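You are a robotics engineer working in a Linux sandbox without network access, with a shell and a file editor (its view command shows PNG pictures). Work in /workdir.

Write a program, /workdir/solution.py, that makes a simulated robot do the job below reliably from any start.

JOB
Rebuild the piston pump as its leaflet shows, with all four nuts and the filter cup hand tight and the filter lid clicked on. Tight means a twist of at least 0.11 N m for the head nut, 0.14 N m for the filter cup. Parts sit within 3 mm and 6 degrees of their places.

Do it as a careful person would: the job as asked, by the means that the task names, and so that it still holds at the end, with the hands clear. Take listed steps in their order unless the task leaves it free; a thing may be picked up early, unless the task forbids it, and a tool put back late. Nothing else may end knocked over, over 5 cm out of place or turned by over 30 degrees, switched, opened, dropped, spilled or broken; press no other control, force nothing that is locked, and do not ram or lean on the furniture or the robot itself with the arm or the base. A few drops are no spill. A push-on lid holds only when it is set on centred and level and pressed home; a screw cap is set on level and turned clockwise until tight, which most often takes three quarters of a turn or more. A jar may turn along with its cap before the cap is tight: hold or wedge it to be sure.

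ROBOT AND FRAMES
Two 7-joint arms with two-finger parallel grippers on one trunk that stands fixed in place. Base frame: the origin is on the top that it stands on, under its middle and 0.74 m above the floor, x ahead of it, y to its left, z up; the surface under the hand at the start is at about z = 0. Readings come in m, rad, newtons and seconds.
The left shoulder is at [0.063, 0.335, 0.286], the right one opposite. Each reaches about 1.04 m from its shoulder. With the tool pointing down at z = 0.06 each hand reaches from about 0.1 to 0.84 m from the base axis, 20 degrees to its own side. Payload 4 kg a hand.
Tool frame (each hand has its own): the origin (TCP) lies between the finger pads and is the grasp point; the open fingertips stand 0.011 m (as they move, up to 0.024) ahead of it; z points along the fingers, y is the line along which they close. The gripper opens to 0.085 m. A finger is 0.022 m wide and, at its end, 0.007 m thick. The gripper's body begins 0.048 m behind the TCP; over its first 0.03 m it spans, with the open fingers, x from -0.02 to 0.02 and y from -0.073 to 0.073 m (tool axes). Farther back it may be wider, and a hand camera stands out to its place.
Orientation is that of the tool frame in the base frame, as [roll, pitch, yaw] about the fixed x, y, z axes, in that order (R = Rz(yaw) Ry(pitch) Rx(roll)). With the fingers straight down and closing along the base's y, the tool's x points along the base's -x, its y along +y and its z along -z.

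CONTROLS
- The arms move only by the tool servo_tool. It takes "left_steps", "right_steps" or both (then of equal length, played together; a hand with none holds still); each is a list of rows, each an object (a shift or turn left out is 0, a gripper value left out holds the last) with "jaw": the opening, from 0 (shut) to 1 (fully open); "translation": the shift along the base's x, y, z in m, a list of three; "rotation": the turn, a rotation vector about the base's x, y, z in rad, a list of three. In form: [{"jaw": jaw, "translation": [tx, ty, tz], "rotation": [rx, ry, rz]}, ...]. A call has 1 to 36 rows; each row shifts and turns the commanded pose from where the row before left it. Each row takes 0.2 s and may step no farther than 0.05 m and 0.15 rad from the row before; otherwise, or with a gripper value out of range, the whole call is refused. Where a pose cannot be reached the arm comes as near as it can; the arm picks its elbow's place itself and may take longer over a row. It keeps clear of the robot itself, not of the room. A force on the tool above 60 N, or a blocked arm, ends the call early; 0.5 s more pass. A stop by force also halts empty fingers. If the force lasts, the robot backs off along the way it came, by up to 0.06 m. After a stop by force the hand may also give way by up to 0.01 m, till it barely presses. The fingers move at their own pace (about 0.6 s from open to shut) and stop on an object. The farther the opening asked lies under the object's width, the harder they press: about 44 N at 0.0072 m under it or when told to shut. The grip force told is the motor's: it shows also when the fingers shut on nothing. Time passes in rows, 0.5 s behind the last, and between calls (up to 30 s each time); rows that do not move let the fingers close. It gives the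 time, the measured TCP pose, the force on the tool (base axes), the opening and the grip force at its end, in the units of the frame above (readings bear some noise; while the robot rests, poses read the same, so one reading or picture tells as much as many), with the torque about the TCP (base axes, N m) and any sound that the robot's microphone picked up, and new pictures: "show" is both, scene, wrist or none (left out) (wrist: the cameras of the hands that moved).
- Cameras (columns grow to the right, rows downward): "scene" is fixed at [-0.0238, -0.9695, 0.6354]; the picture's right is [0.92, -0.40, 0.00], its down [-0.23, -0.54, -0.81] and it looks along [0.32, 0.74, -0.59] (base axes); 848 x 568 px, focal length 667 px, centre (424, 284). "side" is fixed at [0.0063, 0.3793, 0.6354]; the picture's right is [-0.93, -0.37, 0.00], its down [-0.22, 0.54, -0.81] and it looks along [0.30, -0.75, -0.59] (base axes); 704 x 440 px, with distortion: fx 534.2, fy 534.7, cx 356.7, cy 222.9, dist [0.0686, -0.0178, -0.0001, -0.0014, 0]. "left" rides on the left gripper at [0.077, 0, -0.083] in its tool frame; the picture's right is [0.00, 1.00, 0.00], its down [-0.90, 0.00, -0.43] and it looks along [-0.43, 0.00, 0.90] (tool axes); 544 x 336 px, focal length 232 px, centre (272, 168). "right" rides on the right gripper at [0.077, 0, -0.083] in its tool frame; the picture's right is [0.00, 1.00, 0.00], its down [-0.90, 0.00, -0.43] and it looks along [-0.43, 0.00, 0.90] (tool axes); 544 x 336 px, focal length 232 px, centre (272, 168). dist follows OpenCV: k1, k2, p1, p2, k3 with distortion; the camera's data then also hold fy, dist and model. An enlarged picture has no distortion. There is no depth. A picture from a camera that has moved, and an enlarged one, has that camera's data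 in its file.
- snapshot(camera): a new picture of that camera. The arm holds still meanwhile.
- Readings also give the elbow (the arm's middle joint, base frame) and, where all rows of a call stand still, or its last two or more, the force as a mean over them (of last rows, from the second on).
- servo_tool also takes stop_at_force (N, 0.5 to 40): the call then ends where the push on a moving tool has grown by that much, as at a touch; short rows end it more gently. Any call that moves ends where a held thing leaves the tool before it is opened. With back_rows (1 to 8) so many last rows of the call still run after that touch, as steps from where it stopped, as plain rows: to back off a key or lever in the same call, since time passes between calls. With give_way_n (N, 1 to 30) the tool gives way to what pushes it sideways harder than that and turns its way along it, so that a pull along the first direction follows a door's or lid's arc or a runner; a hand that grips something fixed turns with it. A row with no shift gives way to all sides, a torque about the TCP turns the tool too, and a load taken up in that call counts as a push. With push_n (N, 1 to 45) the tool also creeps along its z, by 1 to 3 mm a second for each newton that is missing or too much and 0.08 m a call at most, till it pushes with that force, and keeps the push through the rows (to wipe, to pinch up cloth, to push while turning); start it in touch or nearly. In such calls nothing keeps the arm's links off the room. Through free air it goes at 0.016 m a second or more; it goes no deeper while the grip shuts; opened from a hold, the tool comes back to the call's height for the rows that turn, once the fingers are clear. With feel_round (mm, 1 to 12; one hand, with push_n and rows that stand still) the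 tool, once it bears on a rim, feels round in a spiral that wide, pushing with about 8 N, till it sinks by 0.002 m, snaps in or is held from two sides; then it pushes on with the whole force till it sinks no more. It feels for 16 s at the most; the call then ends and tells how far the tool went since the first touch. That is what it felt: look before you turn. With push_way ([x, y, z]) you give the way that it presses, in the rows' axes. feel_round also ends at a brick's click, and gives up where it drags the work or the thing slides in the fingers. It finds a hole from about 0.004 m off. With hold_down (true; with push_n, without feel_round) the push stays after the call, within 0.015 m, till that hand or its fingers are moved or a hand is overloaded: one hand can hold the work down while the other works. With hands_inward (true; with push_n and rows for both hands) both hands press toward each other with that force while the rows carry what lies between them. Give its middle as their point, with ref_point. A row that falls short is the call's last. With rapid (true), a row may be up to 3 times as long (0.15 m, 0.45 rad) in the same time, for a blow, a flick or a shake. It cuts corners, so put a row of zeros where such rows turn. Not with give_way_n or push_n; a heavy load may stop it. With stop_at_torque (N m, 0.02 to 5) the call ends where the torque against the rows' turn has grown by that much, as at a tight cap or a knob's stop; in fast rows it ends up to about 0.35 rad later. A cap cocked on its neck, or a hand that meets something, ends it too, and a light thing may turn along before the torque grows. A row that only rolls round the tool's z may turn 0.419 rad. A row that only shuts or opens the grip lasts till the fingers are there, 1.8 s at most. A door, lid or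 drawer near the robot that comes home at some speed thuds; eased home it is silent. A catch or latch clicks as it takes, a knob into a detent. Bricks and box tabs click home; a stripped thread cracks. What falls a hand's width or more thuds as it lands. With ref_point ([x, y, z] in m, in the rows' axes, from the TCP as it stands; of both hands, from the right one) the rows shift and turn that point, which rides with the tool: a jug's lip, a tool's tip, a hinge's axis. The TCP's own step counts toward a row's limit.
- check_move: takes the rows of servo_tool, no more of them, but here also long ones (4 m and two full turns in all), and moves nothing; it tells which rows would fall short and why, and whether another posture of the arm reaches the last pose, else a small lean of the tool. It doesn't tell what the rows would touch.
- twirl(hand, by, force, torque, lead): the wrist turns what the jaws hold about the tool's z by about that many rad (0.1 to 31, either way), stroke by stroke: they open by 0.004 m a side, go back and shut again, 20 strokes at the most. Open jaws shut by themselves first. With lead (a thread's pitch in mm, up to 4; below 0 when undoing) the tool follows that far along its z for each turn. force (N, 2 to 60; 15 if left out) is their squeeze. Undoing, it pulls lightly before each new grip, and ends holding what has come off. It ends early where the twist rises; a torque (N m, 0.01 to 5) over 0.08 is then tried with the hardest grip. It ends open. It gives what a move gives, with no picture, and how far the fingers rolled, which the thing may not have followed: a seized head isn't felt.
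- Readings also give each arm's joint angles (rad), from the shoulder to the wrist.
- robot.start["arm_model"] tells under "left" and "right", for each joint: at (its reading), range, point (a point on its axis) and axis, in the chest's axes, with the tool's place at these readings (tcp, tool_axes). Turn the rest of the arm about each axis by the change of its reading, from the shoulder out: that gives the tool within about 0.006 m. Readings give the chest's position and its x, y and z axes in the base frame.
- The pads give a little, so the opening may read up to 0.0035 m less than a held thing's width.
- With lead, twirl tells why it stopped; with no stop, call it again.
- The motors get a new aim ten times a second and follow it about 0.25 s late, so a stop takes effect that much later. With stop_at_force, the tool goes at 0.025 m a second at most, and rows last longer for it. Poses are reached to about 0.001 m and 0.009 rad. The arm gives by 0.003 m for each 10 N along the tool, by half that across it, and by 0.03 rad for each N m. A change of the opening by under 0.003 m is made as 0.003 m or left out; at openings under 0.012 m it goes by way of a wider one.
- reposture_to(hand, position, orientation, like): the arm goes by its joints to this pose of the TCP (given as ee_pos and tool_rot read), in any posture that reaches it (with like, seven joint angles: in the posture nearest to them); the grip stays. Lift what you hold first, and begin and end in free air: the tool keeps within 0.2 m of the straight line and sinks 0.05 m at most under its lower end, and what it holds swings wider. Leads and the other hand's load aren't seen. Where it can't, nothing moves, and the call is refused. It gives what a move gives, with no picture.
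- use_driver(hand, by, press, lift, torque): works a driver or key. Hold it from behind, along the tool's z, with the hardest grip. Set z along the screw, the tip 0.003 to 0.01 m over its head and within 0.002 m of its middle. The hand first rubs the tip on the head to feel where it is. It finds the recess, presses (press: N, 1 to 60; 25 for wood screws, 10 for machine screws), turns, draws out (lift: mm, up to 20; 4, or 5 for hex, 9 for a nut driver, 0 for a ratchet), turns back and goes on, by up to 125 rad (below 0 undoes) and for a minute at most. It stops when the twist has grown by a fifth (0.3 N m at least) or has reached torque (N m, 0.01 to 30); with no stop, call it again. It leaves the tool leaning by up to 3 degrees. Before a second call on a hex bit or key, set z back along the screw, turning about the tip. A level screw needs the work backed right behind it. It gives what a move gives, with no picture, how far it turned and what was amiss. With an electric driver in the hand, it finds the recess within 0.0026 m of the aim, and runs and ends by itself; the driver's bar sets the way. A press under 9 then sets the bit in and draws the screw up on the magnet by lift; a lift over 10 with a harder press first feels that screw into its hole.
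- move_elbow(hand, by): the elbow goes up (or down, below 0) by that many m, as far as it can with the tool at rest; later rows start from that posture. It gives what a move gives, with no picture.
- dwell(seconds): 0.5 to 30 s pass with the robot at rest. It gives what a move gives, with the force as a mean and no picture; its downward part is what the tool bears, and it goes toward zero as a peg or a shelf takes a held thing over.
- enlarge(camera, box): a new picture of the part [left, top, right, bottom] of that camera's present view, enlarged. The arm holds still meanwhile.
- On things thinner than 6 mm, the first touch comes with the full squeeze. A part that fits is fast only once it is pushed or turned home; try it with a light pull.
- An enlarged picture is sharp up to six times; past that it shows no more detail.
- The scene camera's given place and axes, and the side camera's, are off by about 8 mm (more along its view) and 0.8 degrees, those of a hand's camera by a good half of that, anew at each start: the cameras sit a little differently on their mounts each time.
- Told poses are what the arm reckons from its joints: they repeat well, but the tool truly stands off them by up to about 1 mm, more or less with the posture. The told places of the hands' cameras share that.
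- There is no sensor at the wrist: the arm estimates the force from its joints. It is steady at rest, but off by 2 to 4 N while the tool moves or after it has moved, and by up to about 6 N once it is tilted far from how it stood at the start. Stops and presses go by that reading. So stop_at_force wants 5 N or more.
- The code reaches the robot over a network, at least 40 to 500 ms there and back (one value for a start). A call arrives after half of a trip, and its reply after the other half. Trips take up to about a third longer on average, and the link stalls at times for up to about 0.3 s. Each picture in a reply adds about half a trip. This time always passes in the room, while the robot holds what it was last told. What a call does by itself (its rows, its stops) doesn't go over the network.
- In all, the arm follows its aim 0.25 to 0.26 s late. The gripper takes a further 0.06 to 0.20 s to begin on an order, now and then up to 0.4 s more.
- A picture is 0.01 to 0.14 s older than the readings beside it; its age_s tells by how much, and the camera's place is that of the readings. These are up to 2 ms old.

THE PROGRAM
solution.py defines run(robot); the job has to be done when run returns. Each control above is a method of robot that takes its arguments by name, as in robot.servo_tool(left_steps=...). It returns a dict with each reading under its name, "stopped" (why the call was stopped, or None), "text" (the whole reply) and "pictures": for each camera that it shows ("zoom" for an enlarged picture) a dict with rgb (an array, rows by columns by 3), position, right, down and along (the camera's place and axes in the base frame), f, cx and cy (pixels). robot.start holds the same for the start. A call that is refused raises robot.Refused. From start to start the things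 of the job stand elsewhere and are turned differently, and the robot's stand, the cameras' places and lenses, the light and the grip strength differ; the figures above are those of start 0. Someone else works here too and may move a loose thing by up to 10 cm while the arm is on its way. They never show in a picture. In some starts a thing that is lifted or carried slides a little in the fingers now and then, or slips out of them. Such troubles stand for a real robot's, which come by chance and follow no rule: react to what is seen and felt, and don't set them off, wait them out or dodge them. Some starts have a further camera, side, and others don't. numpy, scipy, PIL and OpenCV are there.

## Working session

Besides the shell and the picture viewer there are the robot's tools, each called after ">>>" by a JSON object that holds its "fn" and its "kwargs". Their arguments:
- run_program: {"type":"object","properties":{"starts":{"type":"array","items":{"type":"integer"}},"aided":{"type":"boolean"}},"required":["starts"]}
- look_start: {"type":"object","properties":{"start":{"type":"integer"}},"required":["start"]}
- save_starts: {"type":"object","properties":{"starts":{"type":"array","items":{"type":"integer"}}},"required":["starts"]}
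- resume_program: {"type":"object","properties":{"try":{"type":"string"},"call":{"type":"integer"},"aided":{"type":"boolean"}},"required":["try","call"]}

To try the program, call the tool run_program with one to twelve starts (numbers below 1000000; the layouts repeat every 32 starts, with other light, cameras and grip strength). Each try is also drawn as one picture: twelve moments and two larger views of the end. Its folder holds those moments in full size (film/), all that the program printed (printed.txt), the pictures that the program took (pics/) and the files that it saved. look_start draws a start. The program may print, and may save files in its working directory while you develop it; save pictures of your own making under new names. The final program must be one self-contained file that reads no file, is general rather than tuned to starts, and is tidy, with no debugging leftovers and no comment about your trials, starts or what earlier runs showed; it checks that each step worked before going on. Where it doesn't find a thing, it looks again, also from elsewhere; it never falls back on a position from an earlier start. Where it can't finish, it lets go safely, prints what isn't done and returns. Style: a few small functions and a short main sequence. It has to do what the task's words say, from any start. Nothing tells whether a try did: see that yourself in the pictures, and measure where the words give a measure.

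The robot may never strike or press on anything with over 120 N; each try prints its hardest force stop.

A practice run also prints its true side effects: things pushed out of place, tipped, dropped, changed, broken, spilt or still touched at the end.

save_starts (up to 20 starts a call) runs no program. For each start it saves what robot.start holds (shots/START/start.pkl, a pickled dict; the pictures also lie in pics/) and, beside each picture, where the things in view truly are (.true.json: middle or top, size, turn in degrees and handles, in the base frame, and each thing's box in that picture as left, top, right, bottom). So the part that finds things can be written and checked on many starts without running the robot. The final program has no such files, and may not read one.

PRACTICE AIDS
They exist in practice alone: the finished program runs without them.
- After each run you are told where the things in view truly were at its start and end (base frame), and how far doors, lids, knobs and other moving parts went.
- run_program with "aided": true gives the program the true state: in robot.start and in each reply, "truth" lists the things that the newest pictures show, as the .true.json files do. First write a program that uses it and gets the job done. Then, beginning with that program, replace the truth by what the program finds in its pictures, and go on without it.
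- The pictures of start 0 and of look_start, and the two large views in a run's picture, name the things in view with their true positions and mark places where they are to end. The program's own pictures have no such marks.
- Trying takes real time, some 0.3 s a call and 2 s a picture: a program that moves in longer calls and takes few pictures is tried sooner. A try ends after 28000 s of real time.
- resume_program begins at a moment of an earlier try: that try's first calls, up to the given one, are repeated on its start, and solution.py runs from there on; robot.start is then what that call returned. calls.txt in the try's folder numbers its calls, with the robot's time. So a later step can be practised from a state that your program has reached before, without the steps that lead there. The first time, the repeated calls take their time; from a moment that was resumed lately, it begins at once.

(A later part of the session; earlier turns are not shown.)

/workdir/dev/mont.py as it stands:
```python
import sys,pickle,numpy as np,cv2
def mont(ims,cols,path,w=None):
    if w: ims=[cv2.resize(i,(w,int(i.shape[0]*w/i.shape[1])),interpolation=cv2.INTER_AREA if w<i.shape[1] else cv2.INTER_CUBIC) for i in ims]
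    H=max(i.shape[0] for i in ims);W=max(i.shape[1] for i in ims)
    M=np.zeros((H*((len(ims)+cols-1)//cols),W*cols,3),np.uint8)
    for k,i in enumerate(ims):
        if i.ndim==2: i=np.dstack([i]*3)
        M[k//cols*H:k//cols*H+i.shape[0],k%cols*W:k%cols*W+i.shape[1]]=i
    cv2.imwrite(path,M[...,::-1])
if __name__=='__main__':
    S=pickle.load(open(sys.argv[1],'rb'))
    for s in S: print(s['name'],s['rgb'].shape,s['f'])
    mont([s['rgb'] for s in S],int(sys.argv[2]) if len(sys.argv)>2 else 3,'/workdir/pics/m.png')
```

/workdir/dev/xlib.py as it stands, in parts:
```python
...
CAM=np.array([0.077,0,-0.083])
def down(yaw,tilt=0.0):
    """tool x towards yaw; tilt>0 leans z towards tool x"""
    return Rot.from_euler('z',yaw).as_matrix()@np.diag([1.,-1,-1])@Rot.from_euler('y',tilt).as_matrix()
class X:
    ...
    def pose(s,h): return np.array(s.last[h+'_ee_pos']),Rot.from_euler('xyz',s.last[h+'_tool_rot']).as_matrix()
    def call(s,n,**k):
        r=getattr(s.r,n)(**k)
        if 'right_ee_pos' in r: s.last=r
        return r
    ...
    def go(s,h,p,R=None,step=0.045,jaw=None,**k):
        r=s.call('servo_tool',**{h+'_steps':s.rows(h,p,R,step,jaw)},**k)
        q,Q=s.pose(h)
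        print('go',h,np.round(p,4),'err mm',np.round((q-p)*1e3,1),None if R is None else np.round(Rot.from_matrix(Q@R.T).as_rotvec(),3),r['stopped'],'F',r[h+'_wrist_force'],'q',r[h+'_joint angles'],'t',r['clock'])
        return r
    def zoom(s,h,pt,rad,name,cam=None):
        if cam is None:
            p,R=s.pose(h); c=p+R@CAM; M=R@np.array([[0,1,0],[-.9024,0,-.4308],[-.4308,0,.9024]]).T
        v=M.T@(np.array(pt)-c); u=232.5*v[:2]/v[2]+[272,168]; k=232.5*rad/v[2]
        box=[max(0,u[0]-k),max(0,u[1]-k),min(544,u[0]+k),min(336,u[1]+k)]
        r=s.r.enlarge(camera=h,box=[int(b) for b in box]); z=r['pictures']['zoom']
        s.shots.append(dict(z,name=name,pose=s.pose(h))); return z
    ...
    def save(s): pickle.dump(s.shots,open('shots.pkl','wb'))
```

View /workdir/pics/m.png

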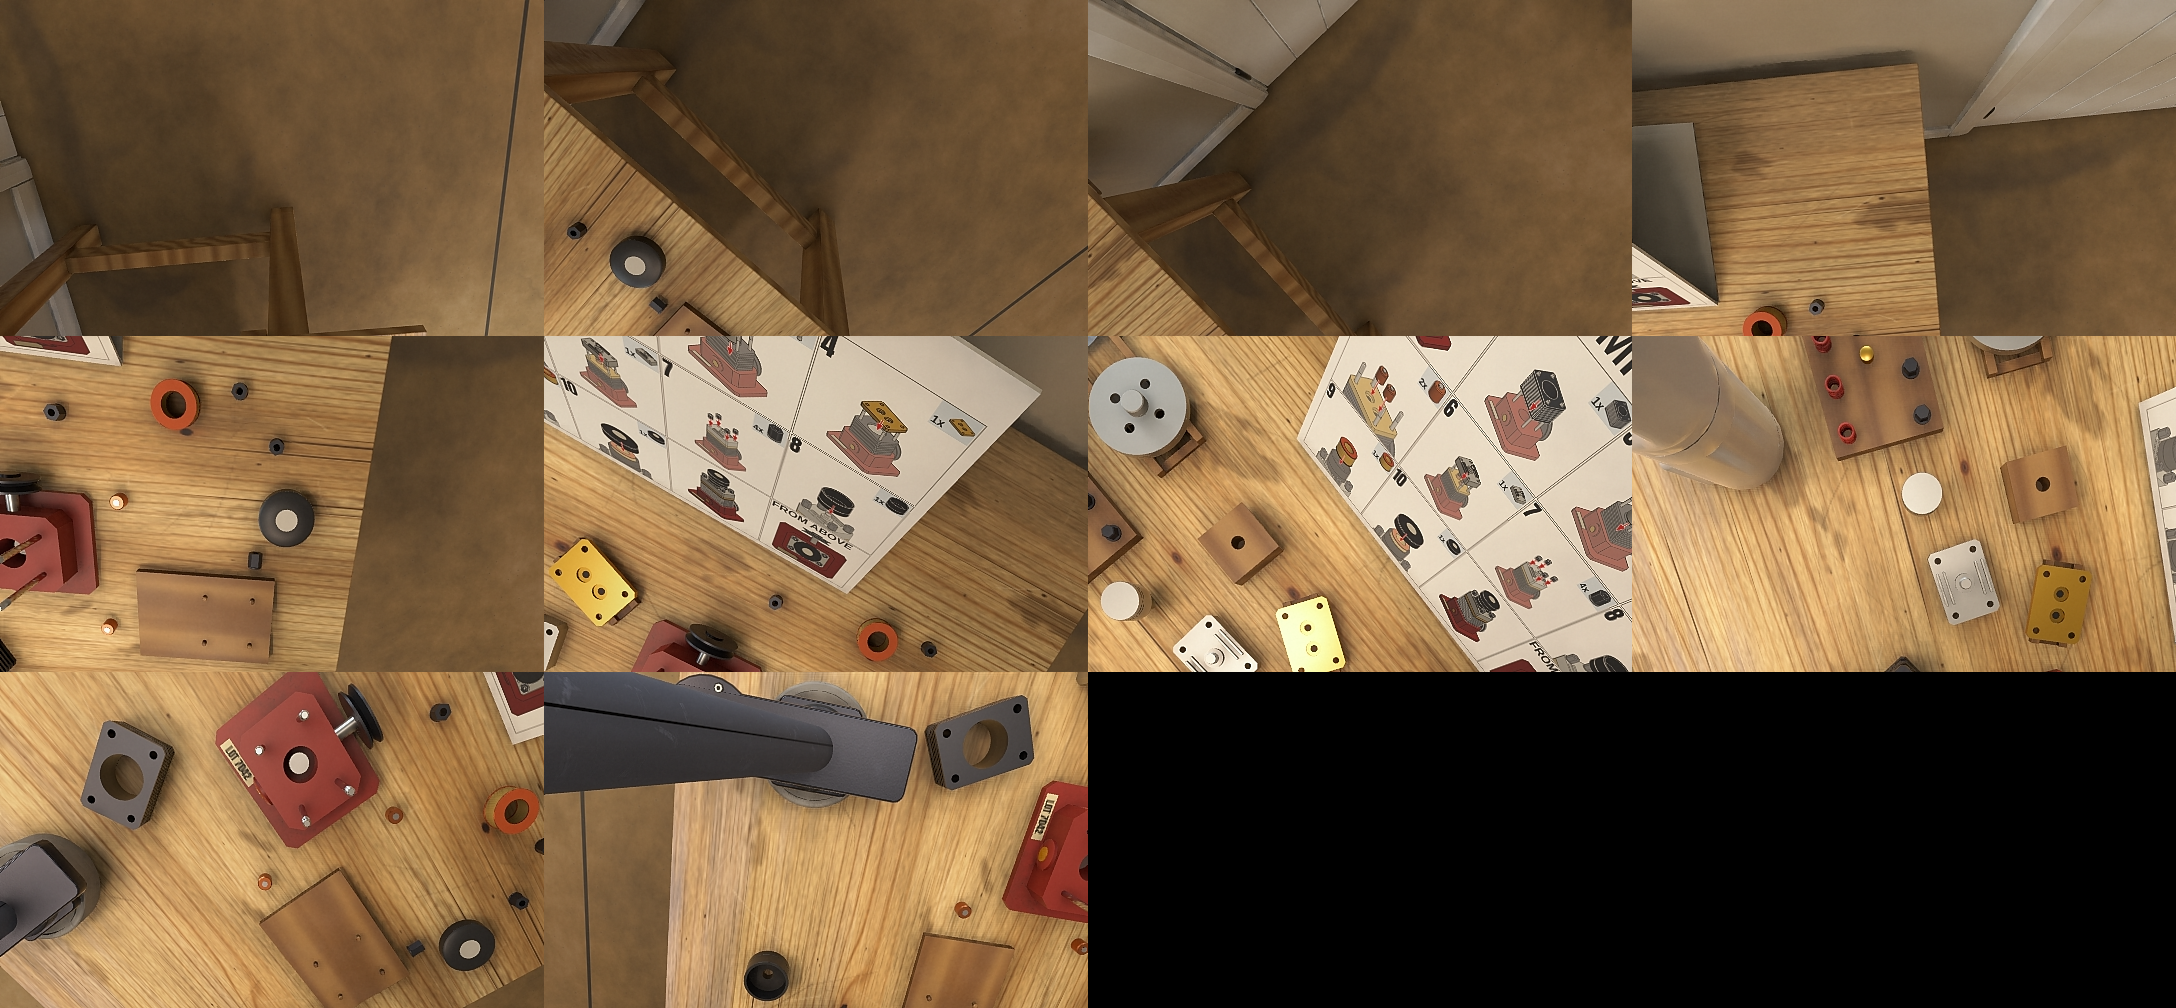

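```bash
cd /workdir; cat >> dev/xlib.py <<'E'
LOG=[]
def print(*a): LOG.append(' '.join(map(str,a))); open('log.txt','w').write('\n'.join(LOG)+'\n')
SHS={'right':np.array([0.06,-0.333]),'left':np.array([0.06,0.333])}
def wrap(a): return (a+np.pi)%(2*np.pi)-np.pi
def swing(x,pt,Rt,h='right'):
    SH=SHS[h]
    def par(p,R):
        w=p-0.3095*R[:,2]; d=w[:2]-SH; a=np.arctan2(d[1],d[0]); yaw=np.arctan2(R[0,1],-R[1,1])
        return np.array([np.hypot(*d),a,p[2],wrap(yaw-a),np.arcsin(R[2,0])])
    p,R=x.pose(h); A=par(p,R); B=par(np.array(pt),Rt); D=np.abs(B-A)
    n=int(np.ceil(max((D[1]*max(A[0],B[0])+D[0]+D[2]+D[4]*0.3)/0.045,(abs((B-A)[[1,3]].sum())+D[4])/0.14,1)))
    rows=[]
    for k in range(1,n+1):
        c=A+(B-A)*k/n; Q=down(c[1]+c[3],c[4]); q=np.array([*(SH+c[0]*np.array([np.cos(c[1]),np.sin(c[1])])+0.3095*Q[:2,2]),c[2]])
        rows.append({'translation':(q-p).tolist(),'rotation':Rot.from_matrix(Q@R.T).as_rotvec().tolist()}); p,R=q,Q
    for i in range(0,n,36): r_=x.call('servo_tool',**{h+'_steps':rows[i:i+36]})
    print('swing',np.round(B,2),np.round((x.pose(h)[0]-p)*1e3,1),r_['stopped'],r_[h+'_joint angles'],r_['clock'])
def park(x):
    p,R=x.pose('left'); x.go('left',[p[0]-0.04,p[1],0.38]); swing(x,[0.30,0.62,0.40],down(2.5+0.9-2*np.pi),'left')
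    p,R=x.pose('right'); x.go('right',[p[0]-0.02,p[1],0.36])
E
cat > dev/e4.py <<'E'
def run(robot):
    x=X(robot); T=robot.start['truth']; park(x)
    N={}
    for t in T:
        if 'size' in t and np.hypot(t['centre'][0]-0.06,t['centre'][1]+0.33)>0.2: N.setdefault(t['name'],t)
    swing(x,[0.3,-0.2,0.3],down(0.3))
    c=np.array(N['pump crankcase']['centre'])
    for z in (0.30,0.20):
        for phi in (-2.4,-1.2,0,1.2,2.4)[::1 if z>0.25 else -1]:
            swing(x,[c[0],c[1],z],down(0.68+phi)); x.zoom('right',c,0.085,'pump crankcase')
    for n,t in N.items():
        if n in('pump leaflet','short plate rest'): continue
        c=np.array(t['centre']); az=np.arctan2(c[1]+0.33,c[0]-0.06)
        for phi,off in ((1.4,0.0),(1.4,0.17),(-1.4,0.17)) if c[0]<0.43 else ((1.9,0),(1.9,0.17),(-2.2,0.17)):
            R=down(az+phi); cam=np.array([c[0],c[1],0.26 if n!='pump crankcase' else 0.3])+off*R[:,0]
            swing(x,cam-R@CAM,R); x.zoom('right',c,max(t['size'])*0.6+0.012,n)
    x.save(); pickle.dump(T,open('truth.pkl','wb'))
E
cat dev/xlib.py dev/e4.py > solution.py
```

```text
(no output)
```

>>> {"fn": "run_program", "kwargs": {"starts": [15], "aided": true}}

```text
start 15: the program ran to its end; ended at 180 s after 85 calls; force stops 0; side effects: none; picture: runs/009_start15/film.png
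truly, at the start (base frame, m): finned cylinder middle [0.219, 0.023, 0.022], turned -171.0 degrees; piston middle [0.219, 0.119, 0.033], turned 96.0 degrees; valve plate middle [0.425, 0.034, 0.016], turned -56.0 degrees; disc valve middle [0.488, -0.254, 0.008], turned -159.0 degrees; disc valve middle [0.314, -0.404, 0.008], turned -40.0 degrees; cylinder head middle [0.184, -0.106, 0.018], turned -101.0 degrees; pleated filter middle [0.49, -0.42, 0.013], turned -7.0 degrees; head nut middle [0.196, -0.206, 0.008], turned 55.0 degrees; head nut middle [0.27, -0.198, 0.008], turned -97.0 degrees; head nut middle [0.48, -0.359, 0.008], turned 68.0 degrees; head nut middle [0.373, -0.313, 0.008], turned 53.0 degrees; filter cup middle [0.463, -0.102, 0.015], turned -140.0 degrees; filter lid middle [0.399, -0.379, 0.009], turned 94.0 degrees; pump leaflet middle [0.614, -0.105, 0.133], turned -90.0 degrees; pump crankcase middle [0.338, -0.105, 0.067], turned -90.0 degrees; short plate rest middle [0.425, 0.034, 0.006], turned -56.0 degrees
truly, at the end (base frame, m): finned cylinder middle [0.219, 0.023, 0.022], turned -171.0 degrees; piston middle [0.219, 0.119, 0.033], turned 96.0 degrees; valve plate middle [0.425, 0.034, 0.016], turned -56.0 degrees; disc valve middle [0.488, -0.254, 0.008], turned -159.0 degrees; disc valve middle [0.314, -0.404, 0.008], turned -40.0 degrees; cylinder head middle [0.184, -0.106, 0.018], turned -101.0 degrees; pleated filter middle [0.49, -0.42, 0.013], turned -7.0 degrees; head nut middle [0.196, -0.206, 0.008], turned 55.0 degrees; head nut middle [0.27, -0.198, 0.008], turned -97.0 degrees; head nut middle [0.48, -0.359, 0.008], turned 68.0 degrees; head nut middle [0.373, -0.313, 0.008], turned 53.0 degrees; filter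 cup middle [0.463, -0.102, 0.015], turned -140.0 degrees; filter lid middle [0.399, -0.379, 0.009], turned 94.0 degrees; pump crankcase middle [0.338, -0.105, 0.067], turned -90.0 degrees; pump leaflet middle [0.614, -0.105, 0.133], turned -90.0 degrees; pegged nut block middle [0.275, -0.283, 0.009], turned -89.0 degrees
```

```bash
cd /workdir; head -8 runs/009_start15/log.txt; python3 - <<'E'
import pickle,sys
sys.path.insert(0,'dev')
from mont import mont
S=pickle.load(open('runs/009_start15/shots.pkl','rb'))
mont([s['rgb'][:,90:454] for s in S],8,'pics/m.jpg',250)
E
```

```text
go left [ 0.416 -0.061  0.38 ] err mm [-0.8  0.3  0.3] None None F [0.6, -1.0, 0.2] q [0.962, 0.539, 0.281, 0.904, -0.143, 1.712, 2.4] t 0.8
swing [0.37 0.87 0.4  2.53 0.  ] [ 0.8 -0.5 -1.5] None [0.133, 0.574, 1.808, 1.435, -0.574, 1.81, -1.838] 11.6
go right [ 0.3727 -0.5151  0.36  ] err mm [-0.3  0.1 -0.1] None None F [0.5, 0.0, -0.2] q [-0.033, 0.12, 0.585, 1.578, -0.068, 1.463, -2.52] t 12.6
swing [ 0.27  0.51  0.3  -0.21  0.  ] [-0.8 -0.1 -0.6] None [0.464, -0.068, -0.026, 1.953, -0.002, 1.251, -0.194] 18.2
swing [ 0.36  0.69  0.3  -2.41  0.  ] [ 0.5 -0.   0.2] None [0.607, 0.14, -0.077, 1.731, 0.01, 1.271, -2.409] 21.9
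swing [ 0.36  0.69  0.3  -1.21  0.  ] [ 0.  -0.  -0.5] None [0.503, 0.143, -0.197, 1.731, 0.023, 1.267, -1.218] 24.5
swing [ 0.36  0.69  0.3  -0.01  0.  ] [ 0.5 -0.   0.3] None [0.405, 0.152, -0.321, 1.726, 0.058, 1.271, -0.059] 27.1
swing [0.36 0.69 0.3  1.19 0.  ] [-0.4 -0.4  0.7] None [0.335, 0.155, -0.396, 1.724, 0.059, 1.272, 1.136] 29.7
```

View /workdir/pics/m.jpg

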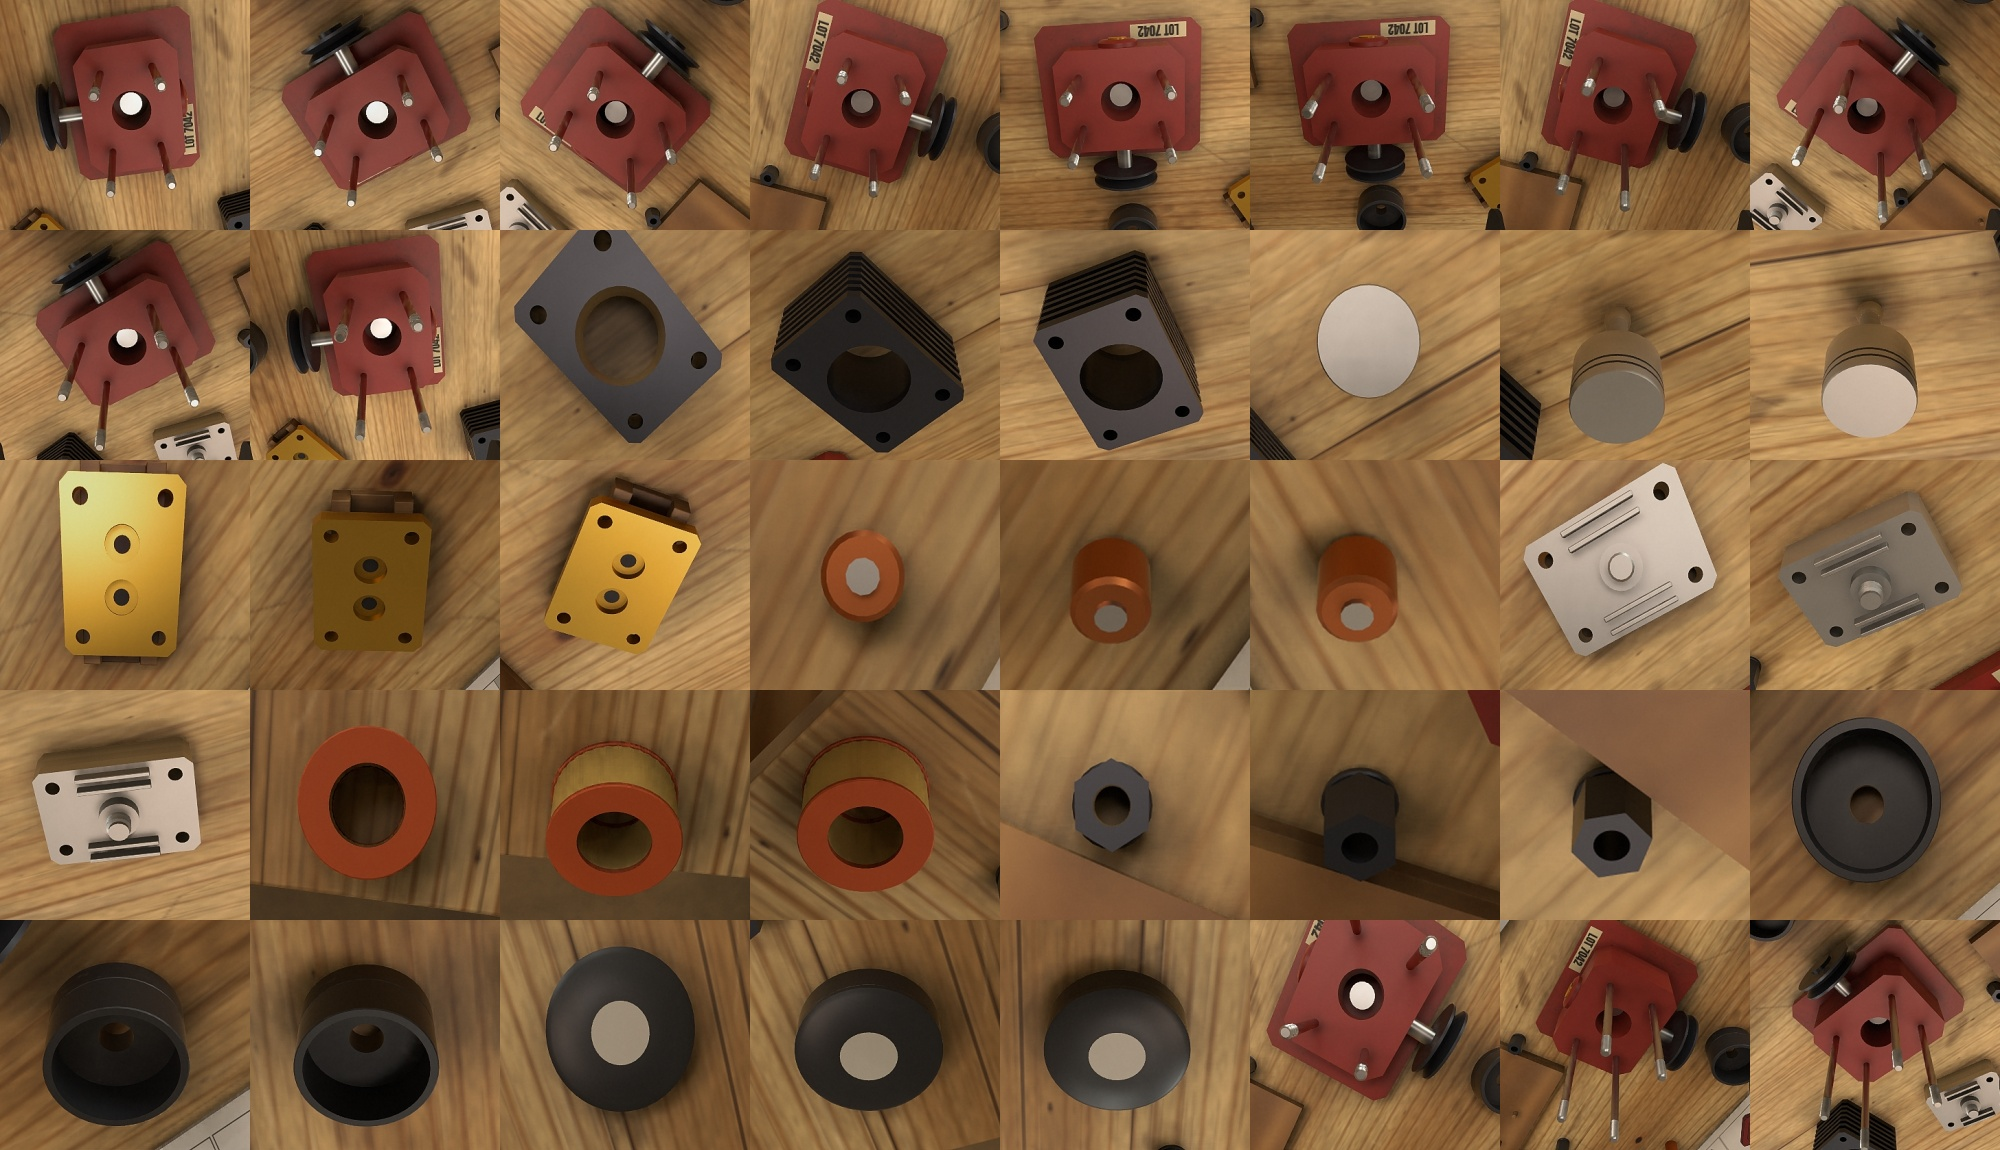

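```bash
cd /workdir; cat > dev/ortho.py <<'E'
import pickle,sys,numpy as np,cv2
sys.path.insert(0,'dev')
from mont import mont
from scipy.spatial.transform import Rotation as Rot
from scipy.optimize import least_squares
np.set_printoptions(suppress=True,precision=3,linewidth=200)
S=pickle.load(open('runs/009_start15/shots.pkl','rb'))
# SIFT on the table plane for the mount
def told(s): return np.array([s['right'],s['down'],s['along']]).T,np.array(s['position'])
NOM=np.array([[0,1,0],[-.9026,0,-.4305],[-.4305,0,.9026]]).T
def fromtool(s): p,R=s['pose']; return R@NOM,p+R@np.array([0.0768,0,-0.0824])
def hit(s,uv,m,z,fn):
    R,p=fn(s); p=p+R@m[:3]; R=R@Rot.from_rotvec(m[3:6]).as_matrix()
    d=np.c_[(uv-[s['cx'],s['cy']])/s['f'],np.ones(len(uv))]@R.T
    return p[:2]+d[:,:2]*((z-p[2])/d[:,2:])
def ortho(s,c,m,z,half,res,yaw=0):
    R,p=told(s); p=p+R@m[:3]; R=R@Rot.from_rotvec(m[3:6]).as_matrix()
    g=np.arange(-half,half,res);X,Y=np.meshgrid(g,-g); ca,sa=np.cos(yaw),np.sin(yaw)
    v=(np.dstack([c[0]+ca*X-sa*Y,c[1]+sa*X+ca*Y,0*X+z])-p)@R
    return cv2.remap(s['rgb'],(s['f']*v[...,0]/v[...,2]+s['cx']-.5).astype('f'),(s['f']*v[...,1]/v[...,2]+s['cy']-.5).astype('f'),cv2.INTER_CUBIC)
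if __name__=='__main__':
    sift=cv2.SIFT_create(3000,contrastThreshold=0.005,edgeThreshold=20)
    K=[sift.detectAndCompute(cv2.cvtColor(s['rgb'],cv2.COLOR_RGB2GRAY),None) for s in S]
    pairs=[];m0=np.zeros(7)
    for i in range(len(S)):
      for j in range(i):
        if S[i]['name']!=S[j]['name']: continue
        M=[a for a,b in cv2.BFMatcher().knnMatch(K[i][1],K[j][1],k=2) if a.distance<0.8*b.distance]
        if len(M)<10: continue
        a=np.array([K[i][0][k.queryIdx].pt for k in M])+.25;b=np.array([K[j][0][k.trainIdx].pt for k in M])+.25
        A,B=hit(S[i],a,m0,0,told),hit(S[j],b,m0,0,told)
        ok=np.linalg.norm(A-B,axis=1)<0.02
        if ok.sum()<10: continue
        H,inl=cv2.estimateAffinePartial2D(A[ok]*1e3,B[ok]*1e3,ransacReprojThreshold=0.5)
        inl=inl[:,0]>0
        if inl.sum()>=8: pairs.append((i,j,a[ok][inl][:40],b[ok][inl][:40]))
    print(len(pairs))
    for fn in (told,fromtool):
        f=lambda m: np.concatenate([(hit(S[i],a,m,m[6],fn)-hit(S[j],b,m,m[6],fn)).ravel() for i,j,a,b in pairs]+[[m[6]]])*1e3
        r=least_squares(f,m0,loss='soft_l1',f_scale=0.3,x_scale=1e-3); print(fn.__name__,r.x*1e3,np.median(np.abs(r.fun)),np.percentile(np.abs(r.fun),90))
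E
python3 dev/ortho.py
```

```text
105
told [ 1.454 -0.112  2.836  1.575  6.707 -2.879  1.997] 0.20315358405431638 0.5530937811283443
fromtool [  1.037  10.1   -17.385   3.818   7.479  -2.307  24.07 ] 0.31151566631165695 0.8300045353212132
```

```bash
cd /workdir; cat > dev/o2.py <<'E'
from ortho import *
m=np.array([1.454,-0.112,2.836,1.575,6.707,-2.879])*1e-3; m[:3]-=0.002*NOM[2]*-1*-1*0
T=pickle.load(open('runs/009_start15/truth.pkl','rb'))
def grid(im,half,res,step):
    im=im.copy()
    for v in np.arange(-int(half/step)*step,half,step):
        k=int(round((v+half)/res)); 
        if 0<=k<len(im):
            im[k,::4]=(0,255,255) if abs(v)>1e-9 else (255,0,255); im[::4,k]=(0,255,255) if abs(v)>1e-9 else (255,0,255)
    return im
ims=[]
for i,z in ((37,0.012),(37,0.05),(37,0.134)):
    ims.append(grid(ortho(S[i],(0.328,-0.105),m,z+.002,0.08,0.00025,-np.pi/2),0.08,0.00025,0.01))
for i,z,c,yaw in ((10,0.044,(0.219,0.023),-171),(16,0.020,(0.425,0.034),-56),(22,0.02,(0.184,-0.106),-101)):
    ims.append(grid(ortho(S[i],c,m,z+.002,0.048,0.00015,np.radians(yaw)),0.048,0.00015,0.01))
mont(ims,3,'pics/m.jpg')
E
PYTHONPATH=dev python3 dev/o2.py
```

```text
Traceback (most recent call last):
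  File "/workdir/dev/o2.py", line 1, in <module>
    from ortho import *
  File "/workdir/dev/ortho.py", line 1, in <module>
    import pickle,sys,numpy as np,cv2
ModuleNotFoundError: No module named 'cv2'
```

View /workdir/pics/m.jpg

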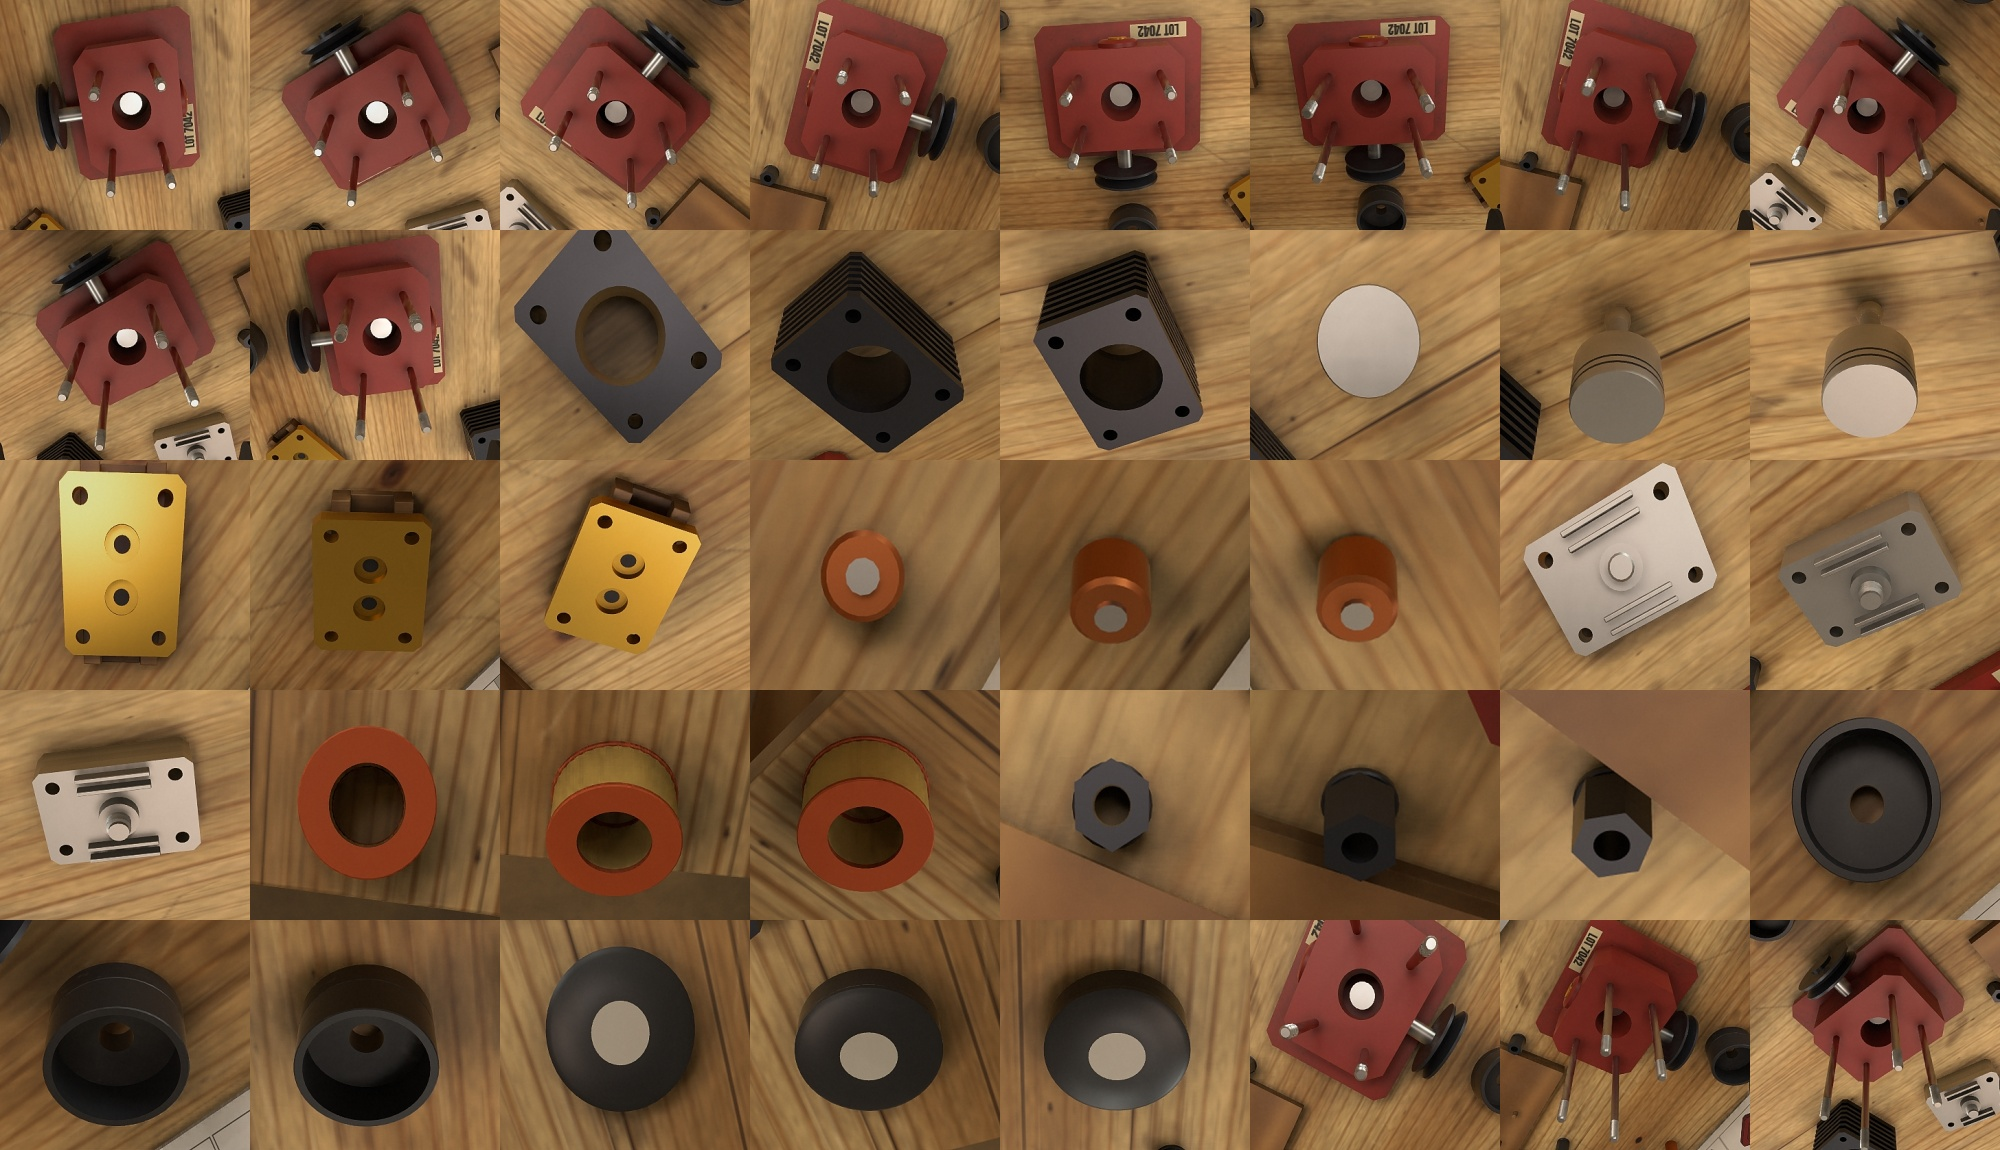

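```bash
cd /workdir; python3 dev/o2.py && echo ok
```

```text
ok
```

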